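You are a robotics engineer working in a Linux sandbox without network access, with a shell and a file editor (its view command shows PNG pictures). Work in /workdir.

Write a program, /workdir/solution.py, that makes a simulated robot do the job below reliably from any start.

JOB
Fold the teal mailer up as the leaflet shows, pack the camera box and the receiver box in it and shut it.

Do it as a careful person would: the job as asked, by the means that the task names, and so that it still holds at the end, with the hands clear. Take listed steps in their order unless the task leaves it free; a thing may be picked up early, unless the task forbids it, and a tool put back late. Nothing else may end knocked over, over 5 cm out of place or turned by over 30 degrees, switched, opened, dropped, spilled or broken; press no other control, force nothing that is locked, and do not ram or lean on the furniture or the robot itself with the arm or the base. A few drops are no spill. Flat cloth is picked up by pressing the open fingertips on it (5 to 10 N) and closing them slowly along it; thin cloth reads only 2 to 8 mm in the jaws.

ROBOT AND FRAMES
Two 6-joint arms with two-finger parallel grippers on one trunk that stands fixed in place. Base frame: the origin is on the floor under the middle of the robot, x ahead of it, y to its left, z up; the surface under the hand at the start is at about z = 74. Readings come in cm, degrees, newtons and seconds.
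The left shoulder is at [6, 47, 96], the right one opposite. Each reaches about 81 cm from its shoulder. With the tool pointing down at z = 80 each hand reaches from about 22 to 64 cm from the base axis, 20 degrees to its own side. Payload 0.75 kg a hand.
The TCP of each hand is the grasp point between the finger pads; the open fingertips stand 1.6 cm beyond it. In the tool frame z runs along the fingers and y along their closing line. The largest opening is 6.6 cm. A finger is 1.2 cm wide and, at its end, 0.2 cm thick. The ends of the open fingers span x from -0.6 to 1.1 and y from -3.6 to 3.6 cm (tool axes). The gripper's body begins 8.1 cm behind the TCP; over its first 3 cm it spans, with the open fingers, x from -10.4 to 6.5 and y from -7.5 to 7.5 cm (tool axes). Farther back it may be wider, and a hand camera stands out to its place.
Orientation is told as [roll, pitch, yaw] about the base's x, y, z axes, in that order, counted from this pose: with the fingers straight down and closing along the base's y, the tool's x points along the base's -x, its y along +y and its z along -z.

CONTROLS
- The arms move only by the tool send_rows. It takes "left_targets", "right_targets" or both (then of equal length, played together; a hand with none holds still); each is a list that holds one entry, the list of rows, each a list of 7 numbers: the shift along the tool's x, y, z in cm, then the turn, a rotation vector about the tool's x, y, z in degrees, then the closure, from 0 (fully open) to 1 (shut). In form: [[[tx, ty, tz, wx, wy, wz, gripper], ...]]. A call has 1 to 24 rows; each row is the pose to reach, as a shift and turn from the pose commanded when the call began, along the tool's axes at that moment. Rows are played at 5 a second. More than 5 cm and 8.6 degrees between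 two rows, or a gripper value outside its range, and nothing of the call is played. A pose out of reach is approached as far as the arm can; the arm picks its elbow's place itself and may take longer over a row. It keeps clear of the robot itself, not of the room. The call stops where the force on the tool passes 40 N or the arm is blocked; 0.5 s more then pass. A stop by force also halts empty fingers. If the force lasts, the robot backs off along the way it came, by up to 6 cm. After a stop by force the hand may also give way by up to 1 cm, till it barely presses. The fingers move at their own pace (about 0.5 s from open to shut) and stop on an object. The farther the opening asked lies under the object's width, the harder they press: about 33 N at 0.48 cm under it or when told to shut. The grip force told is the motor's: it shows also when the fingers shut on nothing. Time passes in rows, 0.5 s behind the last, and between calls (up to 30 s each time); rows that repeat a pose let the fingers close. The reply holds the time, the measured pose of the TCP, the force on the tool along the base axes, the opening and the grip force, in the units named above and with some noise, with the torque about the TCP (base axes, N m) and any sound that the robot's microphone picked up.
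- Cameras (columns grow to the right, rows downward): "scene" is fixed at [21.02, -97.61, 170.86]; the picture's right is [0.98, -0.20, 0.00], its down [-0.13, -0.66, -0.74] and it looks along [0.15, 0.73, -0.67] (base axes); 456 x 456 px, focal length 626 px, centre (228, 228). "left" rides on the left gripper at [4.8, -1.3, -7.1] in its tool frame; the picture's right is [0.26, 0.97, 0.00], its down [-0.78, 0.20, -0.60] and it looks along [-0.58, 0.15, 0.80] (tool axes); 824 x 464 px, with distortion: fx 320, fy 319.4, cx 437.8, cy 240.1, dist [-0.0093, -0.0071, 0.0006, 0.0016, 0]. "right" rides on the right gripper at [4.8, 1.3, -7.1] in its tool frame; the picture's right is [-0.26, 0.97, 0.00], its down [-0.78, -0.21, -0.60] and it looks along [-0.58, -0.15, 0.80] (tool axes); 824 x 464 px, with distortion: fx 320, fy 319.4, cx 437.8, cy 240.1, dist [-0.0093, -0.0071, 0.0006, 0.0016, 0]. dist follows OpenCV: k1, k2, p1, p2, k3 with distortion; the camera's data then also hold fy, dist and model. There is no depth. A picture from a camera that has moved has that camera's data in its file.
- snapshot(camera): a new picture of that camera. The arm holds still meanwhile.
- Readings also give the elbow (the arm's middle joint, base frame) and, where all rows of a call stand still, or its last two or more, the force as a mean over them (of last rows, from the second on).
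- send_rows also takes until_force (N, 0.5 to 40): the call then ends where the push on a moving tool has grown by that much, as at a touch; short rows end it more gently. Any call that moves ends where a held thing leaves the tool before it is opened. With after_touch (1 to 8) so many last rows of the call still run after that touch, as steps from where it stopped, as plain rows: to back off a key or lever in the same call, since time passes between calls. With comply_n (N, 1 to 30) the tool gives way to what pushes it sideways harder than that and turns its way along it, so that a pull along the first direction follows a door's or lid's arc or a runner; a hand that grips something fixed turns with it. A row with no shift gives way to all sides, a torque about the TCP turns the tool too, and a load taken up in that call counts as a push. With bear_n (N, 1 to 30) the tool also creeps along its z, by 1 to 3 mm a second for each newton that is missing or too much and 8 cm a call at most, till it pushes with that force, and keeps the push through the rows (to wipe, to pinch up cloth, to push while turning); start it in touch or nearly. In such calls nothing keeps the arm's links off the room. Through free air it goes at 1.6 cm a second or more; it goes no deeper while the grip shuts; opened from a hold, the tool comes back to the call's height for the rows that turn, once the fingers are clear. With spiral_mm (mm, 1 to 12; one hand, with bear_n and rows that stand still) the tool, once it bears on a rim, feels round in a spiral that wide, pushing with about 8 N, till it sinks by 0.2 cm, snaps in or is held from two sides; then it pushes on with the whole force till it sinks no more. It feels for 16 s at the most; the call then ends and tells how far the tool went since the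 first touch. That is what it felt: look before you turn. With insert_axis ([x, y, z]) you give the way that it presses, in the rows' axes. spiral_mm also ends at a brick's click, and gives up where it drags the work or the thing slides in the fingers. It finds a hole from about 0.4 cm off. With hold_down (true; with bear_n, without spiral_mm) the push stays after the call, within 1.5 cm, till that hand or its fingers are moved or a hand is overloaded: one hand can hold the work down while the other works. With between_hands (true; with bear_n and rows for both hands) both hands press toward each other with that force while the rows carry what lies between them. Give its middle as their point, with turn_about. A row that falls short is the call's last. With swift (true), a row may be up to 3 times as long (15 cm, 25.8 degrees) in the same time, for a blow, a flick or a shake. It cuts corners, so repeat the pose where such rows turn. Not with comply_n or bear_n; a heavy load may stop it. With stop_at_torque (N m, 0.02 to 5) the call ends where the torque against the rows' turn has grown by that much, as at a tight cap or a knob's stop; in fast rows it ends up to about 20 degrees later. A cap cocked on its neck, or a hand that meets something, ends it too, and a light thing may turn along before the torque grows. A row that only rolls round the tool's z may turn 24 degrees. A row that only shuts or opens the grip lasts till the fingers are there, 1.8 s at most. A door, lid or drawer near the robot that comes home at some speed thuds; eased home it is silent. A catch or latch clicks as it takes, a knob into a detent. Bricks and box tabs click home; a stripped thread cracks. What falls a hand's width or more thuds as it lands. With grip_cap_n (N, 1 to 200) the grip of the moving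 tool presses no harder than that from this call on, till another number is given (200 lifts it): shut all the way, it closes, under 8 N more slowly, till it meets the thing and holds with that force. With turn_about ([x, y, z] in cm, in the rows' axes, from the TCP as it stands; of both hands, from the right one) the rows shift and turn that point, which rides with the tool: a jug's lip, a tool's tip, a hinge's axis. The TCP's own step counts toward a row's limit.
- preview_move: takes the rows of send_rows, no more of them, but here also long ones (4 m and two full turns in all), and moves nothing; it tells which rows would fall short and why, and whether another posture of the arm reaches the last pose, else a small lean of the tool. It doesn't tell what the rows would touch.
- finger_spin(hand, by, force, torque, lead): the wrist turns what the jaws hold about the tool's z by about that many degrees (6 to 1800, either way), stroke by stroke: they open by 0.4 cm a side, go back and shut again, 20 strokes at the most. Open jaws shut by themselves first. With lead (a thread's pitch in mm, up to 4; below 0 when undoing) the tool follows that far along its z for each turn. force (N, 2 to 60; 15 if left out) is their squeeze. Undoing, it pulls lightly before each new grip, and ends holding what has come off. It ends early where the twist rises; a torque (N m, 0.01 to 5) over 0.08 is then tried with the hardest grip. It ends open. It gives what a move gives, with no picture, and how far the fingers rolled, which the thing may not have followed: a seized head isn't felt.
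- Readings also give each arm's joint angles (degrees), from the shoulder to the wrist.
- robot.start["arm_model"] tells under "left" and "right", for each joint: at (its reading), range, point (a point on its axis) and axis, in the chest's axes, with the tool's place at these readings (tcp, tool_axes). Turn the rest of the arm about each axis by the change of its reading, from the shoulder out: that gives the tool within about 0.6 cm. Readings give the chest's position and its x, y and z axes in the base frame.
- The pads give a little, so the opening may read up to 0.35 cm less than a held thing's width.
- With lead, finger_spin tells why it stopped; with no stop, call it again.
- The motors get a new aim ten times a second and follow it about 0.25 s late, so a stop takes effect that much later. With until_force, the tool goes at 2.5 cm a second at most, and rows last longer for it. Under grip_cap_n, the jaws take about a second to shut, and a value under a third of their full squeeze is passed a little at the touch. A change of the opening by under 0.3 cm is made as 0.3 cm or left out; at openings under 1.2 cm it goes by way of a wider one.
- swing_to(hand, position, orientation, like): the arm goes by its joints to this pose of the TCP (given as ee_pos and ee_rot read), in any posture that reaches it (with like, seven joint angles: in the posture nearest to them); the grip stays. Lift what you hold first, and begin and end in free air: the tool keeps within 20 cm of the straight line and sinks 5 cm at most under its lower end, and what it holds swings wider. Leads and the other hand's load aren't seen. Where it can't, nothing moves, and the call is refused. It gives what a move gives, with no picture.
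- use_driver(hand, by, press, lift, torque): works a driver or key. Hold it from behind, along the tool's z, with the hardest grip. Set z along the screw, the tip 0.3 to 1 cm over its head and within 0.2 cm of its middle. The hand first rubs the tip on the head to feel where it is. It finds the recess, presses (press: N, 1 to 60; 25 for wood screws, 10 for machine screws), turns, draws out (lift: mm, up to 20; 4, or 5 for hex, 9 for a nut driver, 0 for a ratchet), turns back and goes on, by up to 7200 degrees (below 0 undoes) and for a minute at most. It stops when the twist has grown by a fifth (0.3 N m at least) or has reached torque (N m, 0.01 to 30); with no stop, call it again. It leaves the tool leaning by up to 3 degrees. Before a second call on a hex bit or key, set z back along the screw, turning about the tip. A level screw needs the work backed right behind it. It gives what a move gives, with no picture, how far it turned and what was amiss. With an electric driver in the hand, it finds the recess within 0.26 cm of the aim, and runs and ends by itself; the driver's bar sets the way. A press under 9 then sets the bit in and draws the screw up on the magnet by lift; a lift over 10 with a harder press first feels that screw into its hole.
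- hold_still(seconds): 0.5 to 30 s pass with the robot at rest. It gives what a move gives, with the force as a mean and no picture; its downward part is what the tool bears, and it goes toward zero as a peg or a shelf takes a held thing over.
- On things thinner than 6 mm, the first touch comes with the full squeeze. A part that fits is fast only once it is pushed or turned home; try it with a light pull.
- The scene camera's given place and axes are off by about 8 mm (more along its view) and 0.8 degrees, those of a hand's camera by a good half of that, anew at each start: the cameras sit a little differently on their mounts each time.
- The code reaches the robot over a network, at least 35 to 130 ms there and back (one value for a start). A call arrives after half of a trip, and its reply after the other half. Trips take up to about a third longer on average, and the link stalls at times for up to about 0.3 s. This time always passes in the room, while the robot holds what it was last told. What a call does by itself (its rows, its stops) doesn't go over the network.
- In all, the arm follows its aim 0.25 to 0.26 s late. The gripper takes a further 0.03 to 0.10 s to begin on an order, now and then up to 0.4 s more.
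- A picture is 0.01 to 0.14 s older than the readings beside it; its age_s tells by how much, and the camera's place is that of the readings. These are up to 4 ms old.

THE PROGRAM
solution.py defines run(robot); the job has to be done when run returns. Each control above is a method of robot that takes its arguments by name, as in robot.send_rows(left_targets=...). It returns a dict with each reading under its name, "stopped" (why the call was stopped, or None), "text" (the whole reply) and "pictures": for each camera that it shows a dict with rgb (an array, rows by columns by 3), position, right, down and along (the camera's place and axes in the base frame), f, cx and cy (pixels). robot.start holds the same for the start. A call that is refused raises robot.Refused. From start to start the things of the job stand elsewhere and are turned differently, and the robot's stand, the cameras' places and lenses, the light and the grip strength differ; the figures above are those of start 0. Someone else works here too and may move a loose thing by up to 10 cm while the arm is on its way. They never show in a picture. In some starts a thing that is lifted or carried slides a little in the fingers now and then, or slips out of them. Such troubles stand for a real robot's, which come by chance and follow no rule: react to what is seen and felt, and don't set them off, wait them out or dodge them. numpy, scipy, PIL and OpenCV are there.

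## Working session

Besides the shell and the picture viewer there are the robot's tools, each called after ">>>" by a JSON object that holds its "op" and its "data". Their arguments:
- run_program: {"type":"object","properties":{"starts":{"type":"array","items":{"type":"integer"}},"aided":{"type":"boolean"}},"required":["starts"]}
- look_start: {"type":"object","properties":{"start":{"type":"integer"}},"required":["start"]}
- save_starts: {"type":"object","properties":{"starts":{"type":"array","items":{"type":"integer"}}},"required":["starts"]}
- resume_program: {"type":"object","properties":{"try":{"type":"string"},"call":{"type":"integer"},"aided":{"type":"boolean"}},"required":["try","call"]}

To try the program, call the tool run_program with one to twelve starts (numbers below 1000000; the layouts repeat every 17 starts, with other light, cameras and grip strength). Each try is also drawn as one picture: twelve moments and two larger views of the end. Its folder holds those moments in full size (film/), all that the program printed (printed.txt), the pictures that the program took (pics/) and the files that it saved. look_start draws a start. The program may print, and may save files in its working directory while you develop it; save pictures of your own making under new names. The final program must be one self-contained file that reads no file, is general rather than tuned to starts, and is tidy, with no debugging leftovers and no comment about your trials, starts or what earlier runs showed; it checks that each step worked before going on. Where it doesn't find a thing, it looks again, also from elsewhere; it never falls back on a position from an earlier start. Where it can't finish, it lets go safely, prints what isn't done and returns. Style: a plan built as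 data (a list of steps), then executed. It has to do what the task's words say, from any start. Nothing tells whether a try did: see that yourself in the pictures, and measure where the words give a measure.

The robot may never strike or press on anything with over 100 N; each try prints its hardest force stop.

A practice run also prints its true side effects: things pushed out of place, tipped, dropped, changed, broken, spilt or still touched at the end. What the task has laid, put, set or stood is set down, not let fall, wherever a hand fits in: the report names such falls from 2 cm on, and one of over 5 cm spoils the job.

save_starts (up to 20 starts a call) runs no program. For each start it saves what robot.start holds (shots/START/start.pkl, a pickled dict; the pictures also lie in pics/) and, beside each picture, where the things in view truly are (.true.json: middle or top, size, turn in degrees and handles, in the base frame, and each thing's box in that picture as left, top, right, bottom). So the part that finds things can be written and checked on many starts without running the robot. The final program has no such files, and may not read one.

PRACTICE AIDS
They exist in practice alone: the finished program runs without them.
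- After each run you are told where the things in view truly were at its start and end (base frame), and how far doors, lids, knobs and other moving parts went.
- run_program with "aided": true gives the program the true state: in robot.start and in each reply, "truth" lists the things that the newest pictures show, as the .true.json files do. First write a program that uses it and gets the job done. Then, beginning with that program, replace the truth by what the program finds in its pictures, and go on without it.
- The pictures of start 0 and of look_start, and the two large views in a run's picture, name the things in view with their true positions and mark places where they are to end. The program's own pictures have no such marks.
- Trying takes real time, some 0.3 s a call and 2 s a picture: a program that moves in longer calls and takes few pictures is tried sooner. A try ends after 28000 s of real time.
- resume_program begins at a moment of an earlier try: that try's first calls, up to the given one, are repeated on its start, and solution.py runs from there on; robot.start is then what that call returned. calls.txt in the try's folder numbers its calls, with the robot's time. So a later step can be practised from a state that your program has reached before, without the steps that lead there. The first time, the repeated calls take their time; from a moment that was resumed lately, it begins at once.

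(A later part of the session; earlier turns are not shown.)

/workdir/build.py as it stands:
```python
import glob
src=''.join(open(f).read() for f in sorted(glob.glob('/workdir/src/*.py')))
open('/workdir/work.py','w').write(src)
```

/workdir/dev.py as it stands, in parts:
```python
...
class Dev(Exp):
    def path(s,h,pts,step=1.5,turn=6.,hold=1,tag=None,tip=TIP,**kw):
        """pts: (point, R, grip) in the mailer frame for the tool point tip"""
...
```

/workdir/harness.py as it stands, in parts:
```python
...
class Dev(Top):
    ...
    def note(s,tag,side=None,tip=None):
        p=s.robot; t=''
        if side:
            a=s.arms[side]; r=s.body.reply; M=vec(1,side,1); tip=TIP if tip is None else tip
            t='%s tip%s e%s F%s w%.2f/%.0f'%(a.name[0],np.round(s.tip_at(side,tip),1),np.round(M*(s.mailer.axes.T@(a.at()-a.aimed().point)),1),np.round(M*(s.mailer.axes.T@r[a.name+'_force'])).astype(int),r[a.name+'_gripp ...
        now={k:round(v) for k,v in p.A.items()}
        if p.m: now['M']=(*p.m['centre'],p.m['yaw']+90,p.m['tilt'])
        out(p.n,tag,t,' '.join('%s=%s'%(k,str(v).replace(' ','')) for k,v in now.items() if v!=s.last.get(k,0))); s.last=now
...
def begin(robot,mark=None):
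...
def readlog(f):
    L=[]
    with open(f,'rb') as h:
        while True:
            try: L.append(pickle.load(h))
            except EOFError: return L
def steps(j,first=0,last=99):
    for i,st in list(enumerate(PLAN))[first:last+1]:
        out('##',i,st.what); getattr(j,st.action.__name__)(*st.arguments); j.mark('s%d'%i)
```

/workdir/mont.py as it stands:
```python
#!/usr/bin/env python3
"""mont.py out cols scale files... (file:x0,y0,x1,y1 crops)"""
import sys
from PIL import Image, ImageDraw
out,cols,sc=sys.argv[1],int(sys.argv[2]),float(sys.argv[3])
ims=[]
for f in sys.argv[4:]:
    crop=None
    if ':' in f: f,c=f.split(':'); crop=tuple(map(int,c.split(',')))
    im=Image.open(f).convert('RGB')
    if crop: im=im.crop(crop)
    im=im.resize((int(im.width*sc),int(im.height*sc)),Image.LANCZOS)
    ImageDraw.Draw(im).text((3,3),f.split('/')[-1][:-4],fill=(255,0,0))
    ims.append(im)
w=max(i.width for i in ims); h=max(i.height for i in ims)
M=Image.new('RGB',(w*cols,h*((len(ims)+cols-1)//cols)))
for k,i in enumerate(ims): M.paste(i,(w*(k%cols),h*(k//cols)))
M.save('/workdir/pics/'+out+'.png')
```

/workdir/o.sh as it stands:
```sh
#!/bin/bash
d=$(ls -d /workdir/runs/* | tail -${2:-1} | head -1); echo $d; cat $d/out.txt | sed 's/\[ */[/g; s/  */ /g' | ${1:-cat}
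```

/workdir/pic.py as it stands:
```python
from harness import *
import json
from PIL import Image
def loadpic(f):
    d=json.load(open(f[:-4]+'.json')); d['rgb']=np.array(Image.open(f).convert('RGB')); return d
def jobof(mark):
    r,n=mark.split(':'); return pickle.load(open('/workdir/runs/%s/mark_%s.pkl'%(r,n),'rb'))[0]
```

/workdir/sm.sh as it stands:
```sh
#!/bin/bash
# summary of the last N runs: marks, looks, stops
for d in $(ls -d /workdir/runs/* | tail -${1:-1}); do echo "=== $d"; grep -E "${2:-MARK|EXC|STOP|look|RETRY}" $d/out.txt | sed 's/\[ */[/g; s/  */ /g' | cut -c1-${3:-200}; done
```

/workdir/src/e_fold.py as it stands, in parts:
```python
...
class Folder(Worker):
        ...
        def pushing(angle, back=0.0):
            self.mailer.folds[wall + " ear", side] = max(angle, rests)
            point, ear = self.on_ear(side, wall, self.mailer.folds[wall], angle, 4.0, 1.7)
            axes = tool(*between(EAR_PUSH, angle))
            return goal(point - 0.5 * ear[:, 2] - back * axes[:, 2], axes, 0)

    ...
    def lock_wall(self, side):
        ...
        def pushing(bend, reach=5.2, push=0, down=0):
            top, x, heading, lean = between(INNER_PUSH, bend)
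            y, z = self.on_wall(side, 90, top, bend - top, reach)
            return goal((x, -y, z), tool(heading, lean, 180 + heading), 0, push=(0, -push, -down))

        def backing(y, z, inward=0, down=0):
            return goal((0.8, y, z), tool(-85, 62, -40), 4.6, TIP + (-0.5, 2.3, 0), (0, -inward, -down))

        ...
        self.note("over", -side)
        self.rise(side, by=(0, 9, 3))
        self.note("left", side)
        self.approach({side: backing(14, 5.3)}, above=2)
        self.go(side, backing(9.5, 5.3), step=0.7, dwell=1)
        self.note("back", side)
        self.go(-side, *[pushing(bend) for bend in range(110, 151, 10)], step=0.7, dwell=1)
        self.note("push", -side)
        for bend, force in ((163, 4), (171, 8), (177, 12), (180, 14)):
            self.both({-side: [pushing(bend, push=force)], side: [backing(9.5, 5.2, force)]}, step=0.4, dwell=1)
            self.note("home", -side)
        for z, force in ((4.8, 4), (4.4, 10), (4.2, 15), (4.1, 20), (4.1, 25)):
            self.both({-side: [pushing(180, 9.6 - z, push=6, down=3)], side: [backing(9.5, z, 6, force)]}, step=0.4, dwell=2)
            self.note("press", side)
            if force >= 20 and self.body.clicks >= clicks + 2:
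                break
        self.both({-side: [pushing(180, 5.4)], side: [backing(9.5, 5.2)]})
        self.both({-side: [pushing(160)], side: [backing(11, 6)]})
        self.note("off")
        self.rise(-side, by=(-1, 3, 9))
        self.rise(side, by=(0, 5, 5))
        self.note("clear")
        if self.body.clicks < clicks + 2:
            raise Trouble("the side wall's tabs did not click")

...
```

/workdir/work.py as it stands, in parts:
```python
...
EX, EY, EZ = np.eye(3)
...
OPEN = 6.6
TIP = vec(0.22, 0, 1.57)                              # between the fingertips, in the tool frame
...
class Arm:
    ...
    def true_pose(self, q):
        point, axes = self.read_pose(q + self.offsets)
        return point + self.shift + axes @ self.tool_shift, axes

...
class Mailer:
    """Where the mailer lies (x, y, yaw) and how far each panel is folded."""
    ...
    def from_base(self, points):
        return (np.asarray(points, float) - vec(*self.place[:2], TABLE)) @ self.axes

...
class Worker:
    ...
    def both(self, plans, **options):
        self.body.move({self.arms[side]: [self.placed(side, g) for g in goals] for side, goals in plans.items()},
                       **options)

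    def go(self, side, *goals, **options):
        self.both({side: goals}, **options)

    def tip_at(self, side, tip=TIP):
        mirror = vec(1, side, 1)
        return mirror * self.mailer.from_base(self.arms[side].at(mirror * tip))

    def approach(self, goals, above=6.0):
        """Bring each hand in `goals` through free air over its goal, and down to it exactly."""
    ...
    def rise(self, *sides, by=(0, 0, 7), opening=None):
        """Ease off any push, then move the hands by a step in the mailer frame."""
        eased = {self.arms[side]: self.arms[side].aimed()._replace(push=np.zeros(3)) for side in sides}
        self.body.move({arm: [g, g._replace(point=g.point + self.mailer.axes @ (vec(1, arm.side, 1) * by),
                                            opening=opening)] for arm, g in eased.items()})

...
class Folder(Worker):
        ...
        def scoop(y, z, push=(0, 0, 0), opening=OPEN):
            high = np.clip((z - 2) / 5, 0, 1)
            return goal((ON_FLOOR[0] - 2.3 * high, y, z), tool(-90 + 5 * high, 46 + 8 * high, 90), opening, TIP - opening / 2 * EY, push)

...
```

```bash
cd /workdir && ./sm.sh 3 'MARK|EXC|STOP'
```

```text
=== /workdir/runs/095_start0
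MARK s0 call 43 t=0 
MARK s1 call 66 t=110 
MARK s2 call 82 t=132 
MARK s3 call 98 t=0 
MARK s4 call 136 t=0 LBe=-35 B=83
MARK s5 call 152 t=0 LBe=-34 B=79
MARK s6 call 189 t=0 LFe=-6 RFe=-19 LBe=-36 F=90 B=80
MARK s7 call 205 t=0 LFe=-6 RFe=-19 LBe=-36 F=90 B=80
MARK s8 call 247 t=0 LFe=84 RFe=-19 LBe=85 F=89 B=83
MARK s9 call 290 t=0 LFe=84 RFe=84 LBe=85 RBe=85 F=86 B=84
 STOP 312 stopped in row 9 (left hand): the force on the tool passed its limit at 40 N (the readings are from after the stop); the commanded pose is now the measured one
EXC Trouble('a move was cut short: stopped in row 9 (left hand): the force on the tool passed its limit at 40 N (the readings are from after the stop); the commanded pose is now the measured one') [('
=== /workdir/runs/095_start12
MARK s0 call 43 t=0 
MARK s1 call 66 t=112 
MARK s2 call 83 t=136 
MARK s3 call 99 t=0 
MARK s4 call 135 t=0 LBe=-35 B=83
MARK s5 call 151 t=0 LBe=-34 B=80
MARK s6 call 187 t=0 LFe=-4 RFe=-18 LBe=-38 F=90 B=82
MARK s7 call 203 t=0 LFe=-4 RFe=-18 LBe=-38 F=89 B=80
MARK s8 call 245 t=0 LFe=84 RFe=-18 LBe=86 F=89 B=84
MARK s9 call 284 t=0 LFe=84 RFe=80 LBe=86 RBe=83 F=87 B=84
 STOP 303 stopped in row 7 (left hand): the force on the tool passed its limit at 44 N (the readings are from after the stop); the commanded pose is now the measured one
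EXC Trouble('a move was cut short: stopped in row 7 (left hand): the force on the tool passed its limit at 44 N (the readings are from after the stop); the commanded pose is now the measured one') [('
=== /workdir/runs/095_start4
MARK s0 call 43 t=0 
MARK s1 call 47 t=80 
MARK s2 call 61 t=102 
MARK s3 call 78 t=0 
MARK s4 call 110 t=0 LBe=-34 F=3 B=83
MARK s5 call 125 t=0 LBe=-34 F=3 B=79
MARK s6 call 162 t=0 LFe=-5 RFe=-19 LBe=-36 F=90 B=82
MARK s7 call 178 t=0 LFe=-5 RFe=-19 LBe=-36 F=90 B=82
MARK s8 call 220 t=0 LFe=84 RFe=-19 LBe=85 F=88 B=84
MARK s9 call 263 t=0 LFe=84 RFe=83 LBe=85 RBe=84 F=88 B=84
 STOP 280 stopped in row 7 (left hand): the force on the tool passed its limit at 44 N (the readings are from after the stop); the commanded pose is now the measured one
EXC Trouble('a move was cut short: stopped in row 7 (left hand): the force on the tool passed its limit at 44 N (the readings are from after the stop); the commanded pose is now the measured one') [('
```

```bash
cd /workdir && for s in 0 4 12; do echo "== $s"; sed -n '/## 10/,$p' runs/095_start$s/out.txt | sed 's/\[ */[/g; s/  */ /g' | cut -c1-170; stat -c '%y %n' runs/095_start$s/mark_s0.pkl runs/095_start$s/out.txt; done; echo; head -12 runs/084_start6/out.txt | cut -c1-170; head -8 runs/082_start6/out.txt | cut -c1-170; head -8 runs/083_start6/out.txt | cut -c1-170; grep -h "box" runs/095_start*/out.txt | cut -c1-100
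```

```text
== 0
## 10 roll the left wall over its ears
303 at l tip[-1.6 22.7 0. ] e[-0. 0.2 0. ] F[-6 19 5] w6.60/0 Li=0 B=84 M=(37.2,-0.1,74.1,1.0,0)
304 arc l tip[-1.6 20.9 4.7] e[-0.1 0.7 -0.4] F[-1 8 0] w6.60/0 Lt=14 Li=30 M=(37.2,-0.2,74.1,1.0,0)
311 off l tip[-1.6 21.6 3.1] e[-0.1 0.1 -0. ] F[4 -3 -6] w6.60/0 Lt=-2 Li=9
 NOTE 312 stopped in row 9 (left hand) : the force on the tool passed its limit at 40 N (the readings are from after the stop); the commanded
 STOP 312 stopped in row 9 (left hand): the force on the tool passed its limit at 40 N (the readings are from after the stop); the commanded pose is now the measured one
EXC Trouble('a move was cut short: stopped in row 9 (left hand): the force on the tool passed its limit at 40 N (the readings are from after the stop); the commanded pose
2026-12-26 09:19:54.782284679 +0000 runs/095_start0/mark_s0.pkl
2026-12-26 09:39:02.754366552 +0000 runs/095_start0/out.txt
== 4
## 10 roll the left wall over its ears
273 at l tip[-1.6 22.4 0. ] e[-0.1 -0.1 0. ] F[-6 14 2] w6.61/0 Li=0 B=84 M=(37.1,-0.3,74.1,2.0,0)
274 arc l tip[-1.6 20.7 4.6] e[-0.1 0.5 -0.5] F[1 5 -3] w6.61/1 Lt=26 Li=15 M=(37.1,-0.4,74.1,2.0,0)
279 off l tip[-1.6 21.5 3.1] e[-0.1 0. -0. ] F[-3 2 3] w6.58/0 Lt=7 Li=-2
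 NOTE 280 stopped in row 7 (left hand) : the force on the tool passed its limit at 44 N (the readings are from after the stop); the commanded
 STOP 280 stopped in row 7 (left hand): the force on the tool passed its limit at 44 N (the readings are from after the stop); the commanded pose is now the measured one
EXC Trouble('a move was cut short: stopped in row 7 (left hand): the force on the tool passed its limit at 44 N (the readings are from after the stop); the commanded pose
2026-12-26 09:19:53.460299743 +0000 runs/095_start4/mark_s0.pkl
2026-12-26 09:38:30.232381008 +0000 runs/095_start4/out.txt
== 12
## 10 roll the left wall over its ears
296 at l tip[-1.6 22.6 0.1] e[-0.1 0.1 0. ] F[-4 14 4] w6.60/0 Lo=0 B=84 Li=0 M=(37.7,-0.1,74.1,1.0,0)
297 arc l tip[-1.6 20.6 4.7] e[-0.2 0.4 -0.5] F[1 4 -4] w6.60/0 Lt=15 Li=32
302 off l tip[-1.5 21.6 3.1] e[0. 0.1 0. ] F[-3 2 4] w6.60/0 Lt=2 Li=12
 NOTE 303 stopped in row 7 (left hand) : the force on the tool passed its limit at 44 N (the readings are from after the stop); the commanded
 STOP 303 stopped in row 7 (left hand): the force on the tool passed its limit at 44 N (the readings are from after the stop); the commanded pose is now the measured one
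EXC Trouble('a move was cut short: stopped in row 7 (left hand): the force on the tool passed its limit at 44 N (the readings are from after the stop); the commanded pose
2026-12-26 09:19:57.885337108 +0000 runs/095_start12/mark_s0.pkl
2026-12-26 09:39:13.449201461 +0000 runs/095_start12/out.txt

296 at r tip[-1.6 22.5  0.1] e[-0.  0.  0.] F[-4 16  2] w6.61/1 M=(37.3,0.9,74.1,0.0,0)
297 arc r tip[-1.6 21.5  3.6] e[-0.1  0.3 -0.4] F[ 2  8 -2] w6.61/0 Rt=15 Ri=18 M=(37.3,1.0,74.1,-1.0,0)
304 off r tip[-1.6 21.6  3. ] e[-0.1  0.1 -0. ] F[-1 -1 -5] w6.58/0 Rt=0 Ri=2 M=(37.3,0.9,74.1,-1.0,0)
305 under r tip[-0.8 22.5  0.1] e[ 0.8  1.1 -0. ] F[-5 14 18] w6.54/0 
306 lift r tip[-1.  20.6  0.1] e[ 0.5  0.8 -0.1] F[-3  5  4] w6.61/0 Rt=5 Ro=1 Ri=8
307 lift r tip[-1.7 19.7  2.1] e[-0.1  0.3 -0.3] F[ 4 -3 -6] w6.61/0 Rt=7 Ro=9 Ri=10 M=(37.2,0.9,74.1,-1.0,0)
308 lift r tip[-2.8 18.5  4.3] e[-0.1  0.2 -0.3] F[ 6 -1 -6] w6.61/1 Rt=8 Ro=20 M=(37.3,0.9,74.1,-1.0,0)
309 bend r tip[-3.5 17.   6.3] e[-0.  -0.1 -0. ] F[ 5 -2 -6] w6.61/0 Ro=34
310 bend r tip[-3.8 14.6  7.5] e[-0.   0.  -0.2] F[ 1  2 -6] w6.61/0 Rt=7 Ro=52 Ri=9 RFe=85
311 bend r tip[-4.1 11.4  8.4] e[-0.4 -0.2  0. ] F[-3  5  2] w6.61/1 Rt=6 Ro=75 Ri=8 RFe=88
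312 bend r tip[-4.1  9.1  8.2] e[-0.3  0.1 -0.2] F[-3  6  2] w6.61/0 Rt=9 Ro=90 RFe=90
313 bend r tip[-3.8  8.6  7.8] e[-0.1  0.3 -0.4] F[-3  9  7] w6.58/0 Rt=26 Ri=12
248 at l tip[-1.7 22.5  0.2] e[-0.2  0.   0.1] F[-2 10  2] w6.61/1 Lo=0 Li=0 M=(37.7,0.2,74.1,1.0,0)
249 arc l tip[-2.  19.3  5.6] e[-0.5  0.3 -0.4] F[-2  4  0] w6.61/0 Lo=8 Lt=13 Li=37 M=(37.7,0.1,74.1,1.0,0)
253 off l tip[-3.7 24.   0.6] e[ 0.1 -0.   0. ] F[ 0  0 -4] w0.00/22 Lo=0 Lt=2 B=80 Li=15
254 lift l tip[-3.7 22.1  0.5] e[ 0.1  0.7 -0.1] F[-10  11  12] w0.00/22 Li=16
255 lift l tip[-3.8 21.2  2.1] e[ 0.   0.5 -0.2] F[ 3  1 -5] w0.00/22 Lt=8 Li=27
256 lift l tip[-3.9 20.   3.7] e[-0.1  0.4 -0.3] F[ 4  1 -6] w0.00/22 Lo=4 Lt=11 Li=33
257 lift l tip[-3.9 18.5  5.1] e[-0.1  0.3 -0.2] F[ 2  0 -4] w0.00/22 Lo=12 Lt=14 Li=36
258 bend l tip[-4.2 16.7  6.3] e[-0.4  0.  -0.3] F[ 1  2 -7] w0.00/22 Lo=29 Lt=11 Li=30
296 at r tip[-1.6 22.4  0. ] e[-0.1 -0.   0. ] F[-5 14  2] w6.61/0 M=(37.2,1.0,74.1,0.0,0)
297 arc r tip[-2.4 18.8  5.5] e[-0.9 -0.3 -0.4] F[-3  2 -1] w6.58/0 Rt=5 Ri=3
301 off r tip[-3.8 24.   0.6] e[0. 0. 0.] F[-3  1  2] w0.00/22 
302 lift r tip[-3.7 22.8  0.5] e[ 0.1  1.1 -0.1] F[-12  18  18] w0.00/22 Rt=6 Ri=4 M=(37.3,1.0,74.1,0.0,0)
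303 lift r tip[-3.2 22.2  1.7] e[ 0.6  1.4 -0.6] F[ 1 13 -1] w0.00/22 Rt=11 Ri=10 M=(37.5,1.2,74.1,1.0,0)
304 lift r tip[-3.5 20.2  3.8] e[ 0.3  0.6 -0.2] F[ 4  4 -4] w0.00/22 Rt=26 Ri=21 M=(37.5,1.3,74.1,1.0,0)
305 lift r tip[-3.8 18.6  5. ] e[ 0.   0.4 -0.3] F[ 2  1 -4] w0.00/22 Rt=31 Ro=8
306 bend r tip[-4.1 16.8  6.4] e[-0.3  0.2 -0.2] F[ 0  1 -5] w0.00/22 Rt=27 Ro=26 Ri=17
## 1 set the camera box aside
46 box [ 30.6  27.2 140. ] 0.25  M=(32.1,-4.8,74.1,-16.0,0)
49 box [ 56.7  43.4 140. ] 0.15  
52 box [ 30.7  27.1 140. ] 0.80  
55 box [ 30.7  27.1 140. ] 0.75  
## 2 set the receiver box aside
69 box [ 35.4 -34.6   0. ] 0.68  
72 box [ 35.6 -34.6   0. ] 0.67  
## 1 set the camera box aside
46 box [ 37.5  10.  108. ] 0.17  M=(31.2,-6.6,74.1,20.0,0)
49 box [28.8 54.4  0. ] 0.14  
52 box [ 38.5  20.  120. ] 0.69  
55 box [ 38.5  20.  120. ] 0.86  
## 2 set the receiver box aside
69 box [ 31. -33.   0.] 0.79  
72 box [ 31. -33.   0.] 0.78  
## 1 set the camera box aside
46 box [36.2 41.3 20. ] 0.68  M=(39.2,18.1,74.1,37.0,0)
## 2 set the receiver box aside
50 box [ 38.9 -26.8  16. ] 0.82  
53 box [ 38.9 -26.8  16. ] 0.80  
```

```bash
cd /workdir && cat > ed.py <<'E'
def sub(f,a,b,n=1):
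    f='/workdir/src/'+[x for x in __import__('os').listdir('/workdir/src') if x.startswith(f)][0]
    s=open(f).read(); assert a in s,(f,a); open(f,'w').write(s.replace(a,b) if n==0 else s.replace(a,b,n))
E
python3 - <<'E'
from ed import sub
sub('e','''        self.approach({side: scoop(23.8, 0.7)}, above=3)
        self.note("off", side)
        self.go(side, scoop(23.6, 0.1, -2 * EZ), scoop(21.4, 0.1, -2 * EZ), step=0.4, dwell=1)
        self.note("under", side, TIP - OPEN / 2 * EY)
        if self.tip_at(side, TIP - OPEN / 2 * EY)[1] > 22:
''','''        self.approach({side: scoop(23.2, 0.25)}, above=3)
        self.note("off", side, TIP - OPEN / 2 * EY)
        self.go(side, scoop(21.7, 0.25), step=0.4, dwell=1)
        self.note("under", side, TIP - OPEN / 2 * EY)
        if self.tip_at(side, TIP - OPEN / 2 * EY)[1] > 22.2:
''')
sub('e',"((19.8, 0.2), (19.3, 2.3), (18.3, 4.6))","((21.3, 1.4), (20.5, 2.9), (19.2, 4.4))")
sub('e',"6.8, 48, 10,","6.8, 54, 10,")
sub('f',"[(27, 32, 0), (30, 44, 50), (29, 22, -40), (38, 36, 0)]","[(21, 31, 0), (27, 21, -40), (27, 44, 40), (36, 34, 0)]")
E
python3 build.py; cat > solution.py <<'E'
import sys; sys.path.insert(0,'/workdir')
from harness import *
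@guarded
def run(robot):
    j=begin(robot,'095_start4:s9'); steps(j,10)
E
(for i in $(seq 12); do sleep 20; top -b -n1 | head -12 | tail -6; done > /tmp/top.txt &)
```

```text
(no output)
```

>>> {"op": "resume_program", "data": {"try": "095_start4", "call": 263, "aided": true}}

```text
start 4: the program ran to its end; ended at 607 s after 14 calls; force stops 0; side effects: parcel is still touched; picture: runs/096_start4/film.png
truly, at the start (base frame, cm): teal mailer middle [39.2, 18.1, 74.1], turned -53.0 degrees; camera box middle [36.1, 41.1, 75.0], turned 19.0 degrees; teal mailer inside top [39.6, 18.3, 74.3], turned -53.0 degrees; receiver box middle [38.5, -27.2, 74.9], turned 18.0 degrees; teal mailer right front ear middle [39.3, 3.7, 74.1], turned to -0.0 degrees (shut 90.0, open 0.0); teal mailer left back ear middle [39.2, 32.5, 74.1], turned to 0.0 degrees (shut 90.0, open 0.0); teal mailer left lid wing middle [46.8, 37.0, 74.1], turned to 0.0 degrees (shut 90.0, open 0.0); teal mailer front wall middle [32.3, 12.7, 74.1], turned to 0.0 degrees (shut 90.0, open 0.0); teal mailer left wall top middle [29.5, 30.8, 74.1], turned to 0.0 degrees (shut 90.0, open 0.0); teal mailer left outer wall middle [31.7, 28.0, 74.1], turned to -0.0 degrees (shut 90.0, open 0.0); teal mailer left inner wall middle [27.5, 33.5, 74.1], turned to 0.0 degrees (shut 90.0, open 0.0); teal mailer lid middle [53.1, 28.6, 74.1], turned to -0.0 degrees (shut 90.0, open 0.0); teal mailer back wall middle [46.2, 23.4, 74.1], turned to -0.0 degrees (shut 90.0, open 0.0); teal mailer right outer wall middle [46.8, 8.1, 74.1], turned to -0.0 degrees (shut 90.0, open 0.0); teal mailer right wall top middle [48.9, 5.3, 74.1], turned to 0.0 degrees (shut 90.0, open 0.0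); teal mailer tuck flap middle [59.7, 33.7, 74.1], turned to -0.0 degrees (shut 90.0, open 0.0)
truly, at the end (base frame, cm): teal mailer middle [37.1, -0.3, 74.1], turned -88.0 degrees; camera box middle [36.1, 41.1, 75.0], turned 19.0 degrees; teal mailer inside top [37.5, -0.3, 74.3], turned -88.0 degrees; receiver box middle [35.3, -43.5, 74.9], turned 2.0 degrees; teal mailer left inner wall middle [36.5, 19.0, 75.0], turned to 12.0 degrees (shut 90.0, open 0.0); teal mailer right front ear middle [34.1, -9.7, 77.2], turned to 82.8 degrees (shut 90.0, open 0.0); teal mailer right back ear middle [40.9, -9.4, 77.4], turned to 84.3 degrees (shut 90.0, open 0.0); teal mailer left wall top middle [36.6, 15.7, 74.2], turned to 3.5 degrees (shut 90.0, open 0.0); teal mailer front wall middle [31.4, -0.5, 77.3], turned to 88.0 degrees (shut 90.0, open 0.0); teal mailer right outer wall middle [37.5, -12.8, 74.2], turned to 0.2 degrees (shut 90.0, open 0.0); teal mailer back wall middle [43.1, -0.1, 77.3], turned to 83.8 degrees (shut 90.0, open 0.0); teal mailer left outer wall middle [36.7, 12.2, 74.2], turned to 0.2 degrees (shut 90.0, open 0.0); teal mailer right wall top middle [37.6, -16.3, 74.2], turned to -0.0 degrees (shut 90.0, open 0.0); teal mailer left front ear middle [33.6, 8.9, 77.2], turned to 84.0 degrees (shut 90.0, open 0.0); teal mailer left back ear middle [40.3, 9.0, 77.4], turned to 85.1 degrees (shut 90.0, open 0.0); teal mailer lid middle [44.0, -0.1, 85.9], turned to -0.0 degrees (shut 90.0, open 0.0)
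truly, parts that move: teal mailer right front ear turns from 90 (shut) to 0 (open) degrees: -0 at the start, -37.2 to 140.9 on the way, 82.8 at the end; teal mailer left back ear turns from 90 (shut) to 0 (open) degrees: 0 at the start, -75.7 to 144.1 on the way, 85.1 at the end; teal mailer left lid wing turns from 90 (shut) to 0 (open) degrees: 0 at the start, 0 to 0.1 on the way, 0 at the end; teal mailer front wall turns from 90 (shut) to 0 (open) degrees: 0 at the start, 0 to 150.5 on the way, 88 at the end; teal mailer left wall top turns from 90 (shut) to 0 (open) degrees: 0 at the start, -0.7 to 17.3 on the way, 3.5 at the end; teal mailer left outer wall turns from 90 (shut) to 0 (open) degrees: -0 at the start, -0.6 to 3.5 on the way, 0.2 at the end; teal mailer left inner wall turns from 90 (shut) to 0 (open) degrees: 0 at the start, 0 to 32.9 on the way, 12 at the end; teal mailer lid turns from 90 (shut) to 0 (open) degrees: -0 at the start, -0 to -0 on the way, -0 at the end
```

```bash
cd /workdir && tail -12 /tmp/top.txt | cut -c1-90; ./o.sh | cut -c1-150
```

```text
  PID USER      PR  NI    VIRT    RES    SHR S  %CPU  %MEM     TIME+ COMMAND
    1 root      10 -10   65980  13984  10132 S   0.0   0.3   1:11.81 process_a+
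    2 root      20   0       0      0      0 S   0.0   0.0   0:00.01 kthreadd
    3 root      20   0       0      0      0 S   0.0   0.0   0:00.00 pool_work+
    4 root       0 -20       0      0      0 I   0.0   0.0   0:00.00 kworker/R+
    5 root       0 -20       0      0      0 I   0.0   0.0   0:00.00 kworker/R+
  PID USER      PR  NI    VIRT    RES    SHR S  %CPU  %MEM     TIME+ COMMAND
    1 root      10 -10   65980  13984  10132 S   5.0   0.3   1:11.86 process_a+
    2 root      20   0       0      0      0 S   0.0   0.0   0:00.01 kthreadd
    3 root      20   0       0      0      0 S   0.0   0.0   0:00.00 pool_work+
    4 root       0 -20       0      0      0 I   0.0   0.0   0:00.00 kworker/R+
    5 root       0 -20       0      0      0 I   0.0   0.0   0:00.00 kworker/R+
/workdir/runs/096_start4
## 10 roll the left wall over its ears
270 at l tip[-1.6 22.4 0. ] e[-0.1 -0. 0. ] F[-1 12 2] w6.61/0 Li=0 B=84 M=(37.1,-0.3,74.1,2.0,0)
271 arc l tip[-1.8 19.9 5.1] e[-0.4 0.2 -0.4] F[0 4 -3] w6.61/0 Lt=17 Lo=3 Li=33
276 off l tip[-1.5 23.3 0.3] e[-0. 0.1 0. ] F[-4 1 3] w6.58/0 Lt=4 Lo=0 Li=12
277 under l tip[-1. 22.4 0.2] e[0.5 0.7 -0.1] F[-5 16 20] w6.58/0 
EXC Trouble('the finger did not get under the side wall') [('run', 5), ('steps', 97), ('close_side', 1269), ('roll_wall', 923)]
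```

```bash
cd /workdir && python3 - <<'E'
from ed import sub
sub('e','scoop(23.2, 0.25)','scoop(23.2, 0.6)')
sub('e','scoop(21.7, 0.25)','scoop(21.6, 0.8)')
sub('e',"((21.3, 1.4), (20.5, 2.9), (19.2, 4.4))","((21.2, 1.8), (20.4, 3.1), (19.2, 4.4))")
E
python3 build.py
```

```text
(no output)
```

>>> {"op": "resume_program", "data": {"try": "095_start4", "call": 263, "aided": true}}

```text
start 4: the program ran to its end; ended at 677 s after 54 calls; force stops 1, the hardest at 49 N; side effects: none; picture: runs/097_start4/film.png
truly, at the start (base frame, cm): teal mailer middle [39.2, 18.1, 74.1], turned -53.0 degrees; camera box middle [36.1, 41.1, 75.0], turned 19.0 degrees; teal mailer inside top [39.6, 18.3, 74.3], turned -53.0 degrees; receiver box middle [38.5, -27.2, 74.9], turned 18.0 degrees; teal mailer right front ear middle [39.3, 3.7, 74.1], turned to -0.0 degrees (shut 90.0, open 0.0); teal mailer left back ear middle [39.2, 32.5, 74.1], turned to 0.0 degrees (shut 90.0, open 0.0); teal mailer left lid wing middle [46.8, 37.0, 74.1], turned to 0.0 degrees (shut 90.0, open 0.0); teal mailer front wall middle [32.3, 12.7, 74.1], turned to 0.0 degrees (shut 90.0, open 0.0); teal mailer left wall top middle [29.5, 30.8, 74.1], turned to 0.0 degrees (shut 90.0, open 0.0); teal mailer left outer wall middle [31.7, 28.0, 74.1], turned to -0.0 degrees (shut 90.0, open 0.0); teal mailer left inner wall middle [27.5, 33.5, 74.1], turned to 0.0 degrees (shut 90.0, open 0.0); teal mailer lid middle [53.1, 28.6, 74.1], turned to -0.0 degrees (shut 90.0, open 0.0); teal mailer back wall middle [46.2, 23.4, 74.1], turned to -0.0 degrees (shut 90.0, open 0.0); teal mailer right outer wall middle [46.8, 8.1, 74.1], turned to -0.0 degrees (shut 90.0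, open 0.0); teal mailer right wall top middle [48.9, 5.3, 74.1], turned to 0.0 degrees (shut 90.0, open 0.0); teal mailer tuck flap middle [59.7, 33.7, 74.1], turned to -0.0 degrees (shut 90.0, open 0.0)
truly, at the end (base frame, cm): teal mailer middle [38.6, -5.6, 79.8], turned -121.0 degrees; camera box middle [36.1, 41.1, 75.0], turned 19.0 degrees; teal mailer inside top [38.7, -5.6, 79.4], turned -121.0 degrees; teal mailer front wall middle [41.1, -7.1, 85.6], turned to 88.3 degrees (shut 90.0, open 0.0); teal mailer left front ear middle [45.9, 0.8, 83.1], turned to 84.2 degrees (shut 90.0, open 0.0); teal mailer left outer wall middle [46.4, 3.4, 79.9], turned to 41.6 degrees (shut 90.0, open 0.0); teal mailer left inner wall middle [49.7, 0.9, 80.0], turned to 59.2 degrees (shut 90.0, open 0.0); teal mailer left wall top middle [49.7, 4.1, 79.9], turned to 53.7 degrees (shut 90.0, open 0.0); teal mailer back wall middle [41.5, -7.3, 74.2], turned to 88.3 degrees (shut 90.0, open 0.0); teal mailer right front ear middle [36.4, -15.1, 83.1], turned to 82.3 degrees (shut 90.0, open 0.0); teal mailer right back ear middle [36.6, -15.1, 76.6], turned to 83.5 degrees (shut 90.0, open 0.0); teal mailer right outer wall middle [32.2, -16.3, 79.8], turned to -0.1 degrees (shut 90.0, open 0.0); teal mailer lid middle [48.9, -11.7, 74.2], turned to -0.1 degrees (shut 90.0, open 0.0); teal mailer left lid wing middle [54.3, -2.7, 74.2], turned to 0.1 degrees (shut 90.0, open 0.0); teal mailer right wall top middle [30.4, -19.3, 79.8], turned to 1.1 degrees (shut 90.0, open 0.0); teal mailer right lid wing middle [43.5, -20.8, 74.2], turned to 0.1 degrees (shut 90.0, open 0.0)
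truly, parts that move: teal mailer right front ear turns from 90 (shut) to 0 (open) degrees: -0 at the start, -0 to 82.9 on the way, 82.3 at the end; teal mailer left back ear turns from 90 (shut) to 0 (open) degrees: 0 at the start, 0 to 90.5 on the way, 85.3 at the end; teal mailer left lid wing turns from 90 (shut) to 0 (open) degrees: 0 at the start, 0 to 0.1 on the way, 0.1 at the end; teal mailer front wall turns from 90 (shut) to 0 (open) degrees: 0 at the start, 0 to 88.3 on the way, 88.3 at the end; teal mailer left wall top turns from 90 (shut) to 0 (open) degrees: 0 at the start, -0.2 to 94.6 on the way, 53.7 at the end; teal mailer left outer wall turns from 90 (shut) to 0 (open) degrees: -0 at the start, -0 to 90.4 on the way, 41.6 at the end; teal mailer left inner wall turns from 90 (shut) to 0 (open) degrees: 0 at the start, 0 to 109.8 on the way, 59.2 at the end; teal mailer lid turns from 90 (shut) to 0 (open) degrees: -0 at the start, -0.2 to 0.2 on the way, -0.1 at the end
```

```bash
cd /workdir; ./o.sh | cut -c1-130
```

```text
/workdir/runs/097_start4
## 10 roll the left wall over its ears
271 at l tip[-1.7 22.4 0.1] e[-0.2 0. 0. ] F[-3 14 2] w6.61/0 Li=0 B=84 M=(37.1,-0.2,74.1,2.0,0)
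272 arc l tip[-1.7 20.1 5.2] e[-0.2 0.4 -0.3] F[-1 6 0] w6.61/0 Lt=15 Li=37 M=(37.1,-0.3,74.1,2.0,0)
277 off l tip[-1.4 23.3 0.6] e[0. 0.1 -0. ] F[-2 0 4] w6.58/0 Lt=0 Li=13
278 under l tip[-1.5 21.7 0.7] e[-0. 0.1 -0.1] F[-3 2 3] w6.58/0 
279 lift l tip[-1.6 21.4 1.6] e[-0.1 0.2 -0.2] F[-1 0 -6] w6.58/0 Lt=2 Lo=2 Li=14
280 lift l tip[-2.1 20.6 2.9] e[-0.1 0.2 -0.2] F[6 -1 -6] w6.61/0 Lt=5 Lo=6 Li=18
281 lift l tip[-2.5 19.5 4.2] e[0.1 0.3 -0.2] F[5 -2 -5] w6.61/1 Lt=7 Lo=10 Li=22 M=(37.1,-0.2,74.1,2.0,0)
282 bend l tip[-3.3 17.3 6.4] e[0.1 0.1 0.1] F[5 1 -5] w6.61/0 Lt=11 Lo=24 Li=28
283 bend l tip[-3.8 14.6 7.7] e[-0. 0.1 0. ] F[1 2 -5] w6.61/0 Lt=10 Lo=44 Li=25
284 bend l tip[-4. 11.4 8.4] e[-0.2 -0.1 0. ] F[-3 5 2] w6.61/0 LBe=86 F=87 Lt=7 Lo=69 Li=21 LFe=87
285 bend l tip[-4.2 9. 8.3] e[-0.4 -0.1 -0.1] F[-3 5 2] w6.58/0 LBe=89 Lt=6 Lo=88 Li=19 B=83 LFe=89
286 bend l tip[-4.2 8.3 8. ] e[-0.4 0. -0.2] F[-3 8 8] w6.55/0 LBe=90 Lt=14 Lo=90 Li=26 LFe=90
287 bend l tip[-4.2 7.8 7.5] e[-0.4 0.1 -0.2] F[-3 6 8] w6.53/0 Lt=40 Li=29
288 bend l tip[-4.1 7.4 7. ] e[-0.3 0.3 -0.5] F[-4 8 7] w6.55/0 Lt=64 Li=28
289 bend l tip[-4. 6.8 6.8] e[-0.2 0.4 -0.5] F[-3 6 6] w6.55/0 Lt=71 Li=27
290 shut l tip[-4. 6.6 6.9] e[-0.2 0.2 -0.4] F[1 -1 5] w0.00/26 LBe=88 Lt=72 Lo=81 Li=29 LFe=88
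292 over r tip[-0.7 -3.8 5.2] e[-0.3 -0.1 0.1] F[4 -7 0] w0.00/23 LBe=89 Lo=82 Li=41 M=(37.2,-0.2,74.1,2.0,0)
293 left l tip[-3.8 15.5 10. ] e[-0. 0.1 -0.3] F[4 -3 -5] w0.00/26 Lt=73
298 back l tip[-1.1 9. 6.1] e[0.1 0.2 -0.2] F[-3 4 3] w4.58/1 LBe=88 Lt=75 Lo=84 Li=37 LFe=89 M=(37.3,-0.3,74.1,1.0,0)
299 push r tip[0.3 -5.6 2.1] e[0.2 0.3 -0. ] F[-3 5 3] w0.00/23 LBe=90 Lt=92 Lo=89 Li=55 B=84 M=(37.8,0.1,74.2,-1.0,0)
300 home r tip[0.1 -7. 1.8] e[-0.2 -0. 0.2] F[-6 12 5] w0.00/23 Li=71 M=(37.7,0.0,74.1,-2.0,0)
301 home r tip[0.2 -7.8 1.9] e[-0.1 -0.1 0.4] F[-7 15 4] w0.00/23 Lt=73 Lo=90 Li=98 LFe=90 M=(37.7,0.2,74.2,-2.0,0)
302 home r tip[-0.1 -8.4 1.8] e[-0.4 -0.2 0.4] F[-7 23 5] w0.00/23 Lt=70 Li=110 Ro=1 M=(37.5,0.0,74.1,-1.0,0)
303 home r tip[0.1 -8.7 1.9] e[-0.2 -0.1 0.4] F[-7 22 4] w0.00/24 Lt=71 Ro=0 M=(37.4,0.2,74.2,-3.0,0)
304 press l tip[-1.1 8.9 5.6] e[0.1 0.1 -0.2] F[-1 8 6] w4.58/0 Lt=76 Li=104 M=(37.6,0.2,74.2,-1.0,0)
 NOTE 305 heard : click, click
305 press l tip[-1.1 9. 5.2] e[0.1 0.2 -0.1] F[-1 9 16] w4.67/4 F=88 Lt=88 Li=92 M=(37.7,0.3,74.1,0.0,0)
306 press l tip[-1.1 9. 5.1] e[0.1 0.2 -0. ] F[-1 10 23] w4.70/5 Lt=94 Li=86 B=88
307 press l tip[-1.1 9. 5.1] e[0.1 0.2 0. ] F[-2 12 28] w4.73/6 M=(37.7,0.3,74.2,0.0,0)
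309 off M=(37.9,-1.7,74.2,0.0,0)
311 clear Ro=1 M=(37.3,-4.4,81.6,1.0,10)
315 look [41.9 -3.8 28.7] d [4.6 -0.4 57.7] n 27 F=88/88 B=83/79 LFe=90/85 LBe=90/85 Lo=91/51 Lt=90/54 Li=90/59 RFe=88/82 RBe=88/8
MARK s10 call 315 t=0 Lo=51 Lt=54 Li=59 LFe=85 RFe=82 LBe=85 RBe=84 F=88 B=79
## 11 roll the right wall over its ears
 NOTE 317 stopped in row 3 (left hand) : the force on the tool passed its limit at 49 N (the readings are from after the stop); th
 STOP 317 stopped in row 3 (left hand): the force on the tool passed its limit at 49 N (the readings are from after the stop); the
EXC Trouble('a move was cut short: stopped in row 3 (left hand): the force on the tool passed its limit at 49 N (the readings are 
```

```bash
cd /workdir && for r in 082 084; do sed -n '/over/,/clear/p' runs/${r}_start6/out.txt | sed 's/\[ */[/g; s/  */ /g' | cut -c1-140; done; python3 mont.py a 2 1 runs/097_start4/film/$(ls runs/097_start4/film | sed -n 9p) runs/097_start4/film/$(ls runs/097_start4/film | sed -n 10p); ls runs/097_start4/film
```

```text
267 over r tip[-0.9 -3.7 5.2] e[-0.1 0. 0. ] F[2 -5 2] w0.00/22 Lt=72 Li=36
268 left l tip[-3.8 13.8 9.2] e[-0. 0.2 -0.2] F[5 -3 -5] w0.00/22 Lo=88 LFe=89 Lt=75 Li=34 LBe=89
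269 back l tip[-1.3 9. 6.2] e[-0.1 0.2 -0.1] F[-3 3 3] w4.58/0 LBe=90
270 push r tip[-0.6 -5.7 2.2] e[0.2 0.3 0.1] F[-4 5 5] w0.00/22 Lt=76 Li=70 LBe=89 M=(37.9,0.4,74.1,0.0,0)
271 home r tip[-1.1 -7.3 1.7] e[-0.3 -0.2 0.1] F[-4 7 4] w0.00/22 Lo=89 Lt=75 B=82 Li=91 M=(37.8,0.3,74.1,0.0,0)
272 home r tip[-0.9 -7.9 1.5] e[-0.1 -0. 0.1] F[-4 10 4] w0.00/22 Lo=90 LFe=90 Lt=72 Li=100 LBe=90 M=(37.8,0.4,74.1,-1.0,0)
273 home r tip[-0.8 -8.7 1.5] e[-0. -0.1 0.1] F[-5 13 4] w0.00/22 Lt=69 Li=111 M=(37.7,0.4,74.2,-2.0,0)
274 press l tip[-1.5 8.7 5.6] e[-0.3 -0.1 -0.2] F[-2 4 4] w4.62/2 M=(37.5,0.4,74.2,-1.0,0)
275 press l tip[-1.4 8.7 5.4] e[-0.2 -0.1 0. ] F[1 5 15] w4.76/4 Lt=73 B=83 Li=107 M=(37.5,0.4,74.1,-1.0,0)
 NOTE 276 heard : click, click
276 press l tip[-1.5 8.7 5.3] e[-0.2 -0.1 0.1] F[0 4 20] w4.79/6 Lt=80 Li=101 M=(37.5,0.4,74.2,-1.0,0)
277 press l tip[-1.5 8.6 5.1] e[-0.2 -0.2 0. ] F[0 2 26] w4.87/7 Lt=94 B=88 Li=86 M=(37.4,0.4,74.2,-1.0,0)
278 press l tip[-1.5 8.6 5.1] e[-0.2 -0.2 0. ] F[-1 2 32] w4.87/8 
279 off Lid=-1 M=(37.2,1.0,74.1,0.0,0)
281 clear M=(37.3,1.0,74.1,0.0,0)
319 over l tip[-0.8 -3.7 5.3] e[-0.4 0. 0.2] F[-1 -2 4] w0.00/22 Rt=92 Ro=85 Ri=17
320 left r tip[-3.8 15.4 10.1] e[-0. 0. -0.2] F[4 -3 -5] w0.00/19 Ro=86 Ri=18
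326 back r tip[-1.1 9.1 6. ] e[0.1 0.3 -0.2] F[-3 4 4] w4.58/0 Ri=19 M=(37.4,1.0,74.1,0.0,0)
327 push l tip[0.1 -5.6 2. ] e[-0.1 0.3 -0.1] F[-4 7 4] w0.00/22 Rt=98 Ro=89 Ri=48 M=(37.8,1.0,74.1,2.0,0)
328 home l tip[0.2 -7.2 2.1] e[-0.1 -0.2 0.5] F[-2 7 4] w0.00/22 Ri=63 M=(37.9,1.0,74.1,5.0,0)
329 home l tip[0.6 -7.6 2.3] e[0.3 0.1 0.8] F[-6 20 8] w0.00/21 Rt=94 Ro=90 Ri=67 RBe=90 RFe=90 Lid=0 M=(38.0,0.7,74.1,6.0,0)
330 home l tip[0.4 -8.7 2.7] e[0.1 -0.5 1.2] F[-3 17 3] w0.00/22 Rt=73 Ri=107 M=(37.8,1.0,74.2,5.0,0)
331 home l tip[0.4 -8.8 2.6] e[0.1 -0.3 1.1] F[-7 25 4] w0.00/22 Rt=76 Ri=104 M=(37.8,0.9,74.1,5.0,0)
 NOTE 332 heard : click, click
332 press r tip[-1.4 8.8 5.4] e[-0.1 -0. -0.4] F[-3 7 5] w4.62/1 Rt=80 Ri=101 B=89 F=89 M=(37.7,0.9,74.1,4.0,0)
333 press r tip[-1.3 8.6 5.1] e[-0.1 -0.2 -0.3] F[-2 7 14] w4.76/6 Rt=84 Ri=96 M=(37.5,1.0,74.1,6.0,0)
334 press r tip[-1.4 8.5 4.9] e[-0.2 -0.3 -0.3] F[3 4 18] w4.79/6 Rt=94 Ri=86 M=(37.2,1.1,74.2,7.0,0)
335 press r tip[-1.4 8.5 4.8] e[-0.2 -0.3 -0.3] F[3 3 22] w4.83/8 Rt=95
337 off Rt=94 M=(36.6,1.0,74.1,10.0,0)
339 clear 
00_567s.png
01_567s.png
02_597s.png
03_597s.png
04_597s.png
05_633s.png
06_633s.png
07_671s.png
08_671s.png
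09_671s.png
10_677s.png
11_677s.png
```

```bash
cd /workdir && python3 - <<'E'
from pic import *
j=jobof('095_start4:s9')
for r in readlog('runs/097_start4/log.pkl'):
    if 298<=r['n']<=313:
        m=r['m']; M=Mailer((m['centre'][0]-0,m['centre'][1]+0,m['yaw']+90)); o=[]
        for a in j['arms'].values():
            aim,sl,tr,push,q,F,mv=r['arms'][a.name]; p,R=a.true_pose(q); o.append('%s %s F%s'%(a.name[0],M.from_base(p+R@TIP).round(2),np.round(F).astype(int)))
        print(r['n'],*o,m['centre'],m['yaw']+90,m['tilt'],[round(r['A'][k]) for k in('Lo','Lt','Li')])
print(j['mailer'].place)
E
python3 mont.py a 2 1 runs/097_start4/film/07_671s.png runs/097_start4/film/05_633s.png
```

```text
298 l [-1.26  9.42  6.01] F[-3  4  3] r [-0.57  4.05  5.19] F[2 3 0] [37.3, -0.3, 74.1] 1.0 0 [84, 75, 37]
299 l [-2.06  8.9   6.04] F[-2  2  4] r [-0.45  5.69  2.02] F[-3 -6  3] [37.8, 0.1, 74.2] -1.0 0 [89, 92, 55]
300 l [-2.1   8.73  6.14] F[-2  7  2] r [-0.83  7.14  1.7 ] F[ -5 -12   5] [37.7, 0.0, 74.1] -2.0 0 [89, 92, 71]
301 l [-2.04  8.63  6.06] F[-4 11  3] r [-0.75  7.7   1.82] F[ -6 -15   4] [37.7, 0.2, 74.2] -2.0 0 [90, 73, 98]
302 l [-1.75  8.74  6.08] F[-1 16  2] r [-0.79  8.58  1.77] F[ -7 -23   5] [37.5, 0.0, 74.1] -1.0 0 [90, 70, 110]
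303 l [-1.68  8.6   6.1 ] F[-2 16  3] r [-0.76  8.62  1.83] F[ -6 -22   4] [37.4, 0.2, 74.2] -3.0 0 [90, 71, 110]
304 l [-1.91  8.77  5.51] F[-1  8  6] r [-0.9   8.6   1.72] F[ 4  0 -5] [37.6, 0.2, 74.2] -1.0 0 [90, 76, 104]
305 l [-1.92  8.73  5.17] F[-2  9 16] r [-0.83  8.56  1.56] F[ -3 -13   7] [37.7, 0.3, 74.1] 0.0 0 [90, 88, 92]
306 l [-1.86  8.77  5.06] F[-1 10 23] r [-0.76  8.54  1.49] F[ -5 -15  12] [37.7, 0.3, 74.1] 0.0 0 [90, 94, 86]
307 l [-1.83  8.73  5.09] F[-3 12 28] r [-0.74  8.56  1.51] F[ -5 -17  12] [37.7, 0.3, 74.2] 0.0 0 [90, 94, 86]
308 l [-2.25  8.89  5.78] F[ 3 -1 -6] r [-0.77  8.68  1.57] F[2 3 0] [37.9, 0.2, 74.2] 0.0 0 [90, 95, 86]
309 l [-2.21 12.1   6.68] F[ 4 -3 -6] r [-0.73  8.59  1.6 ] F[ 7  9 -4] [37.9, -1.7, 74.2] 0.0 0 [90, 94, 86]
310 l [-1.48 14.77  6.69] F[ 4 -3 -6] r [-0.83  8.13 10.41] F[ 6  7 -5] [37.3, -4.3, 81.5] 1.0 10 [90, 94, 86]
311 l [-1.54 19.76 11.75] F[ 4 -3 -5] r [-0.88  8.18 10.43] F[ 5  8 -4] [37.3, -4.4, 81.6] 1.0 10 [90, 94, 86]
312 l [-17.14  17.37  29.01] F[ 1 -1 -4] r [  1.64 -17.2   29.43] F[6 5 2] [37.3, -3.4, 79.7] -29.0 79 [51, 54, 59]
[37.27  0.11  2.11]
```

View /workdir/pics/a.png

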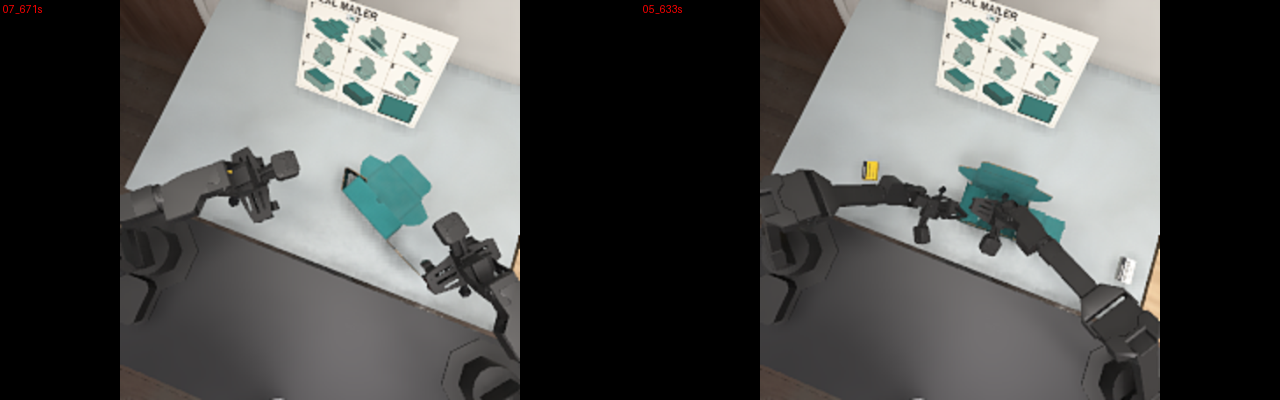

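```bash
cd /workdir && python3 - <<'E'
from ed import sub
s=open('src/e_fold.py').read()
a=s.index("        for bend, force in ((163, 4)"); b=s.index("        self.rise(-side, by=(-1, 3, 9))")
s=s[:a]+'''        for bend, force in ((163, 3), (170, 5), (175, 6), (178, 7), (180, 9), (180, 12)):
            self.both({-side: [pushing(bend, push=force, down=-force / 4)], side: [backing(9.5, 5.2, force + 2, force / 4)]},
                      step=0.4, dwell=1)
            self.note("home", -side)
            if self.tip_at(-side)[1] < -8.25:
                break
        for z, force in ((4.8, 4), (4.4, 10), (4.2, 15), (4.1, 20), (4.1, 24)):
            self.both({-side: [pushing(180, 9.6 - z, push=5, down=1)], side: [backing(9.5, z, 5, force)]}, step=0.4, dwell=2)
            self.note("press", side)
            if force >= 20 and self.body.clicks >= clicks + 2:
                break
        self.both({-side: [pushing(180, 5.4)], side: [backing(9.5, 4.2, 0, 14)]})
        self.go(-side, pushing(150), step=0.6, dwell=1)
        self.note("free", -side)
        self.go(side, backing(9.5, 5.2), backing(11, 6))
        self.note("off")
'''+s[b:]
open('src/e_fold.py','w').write(s)
E
python3 build.py
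```

```text
(no output)
```

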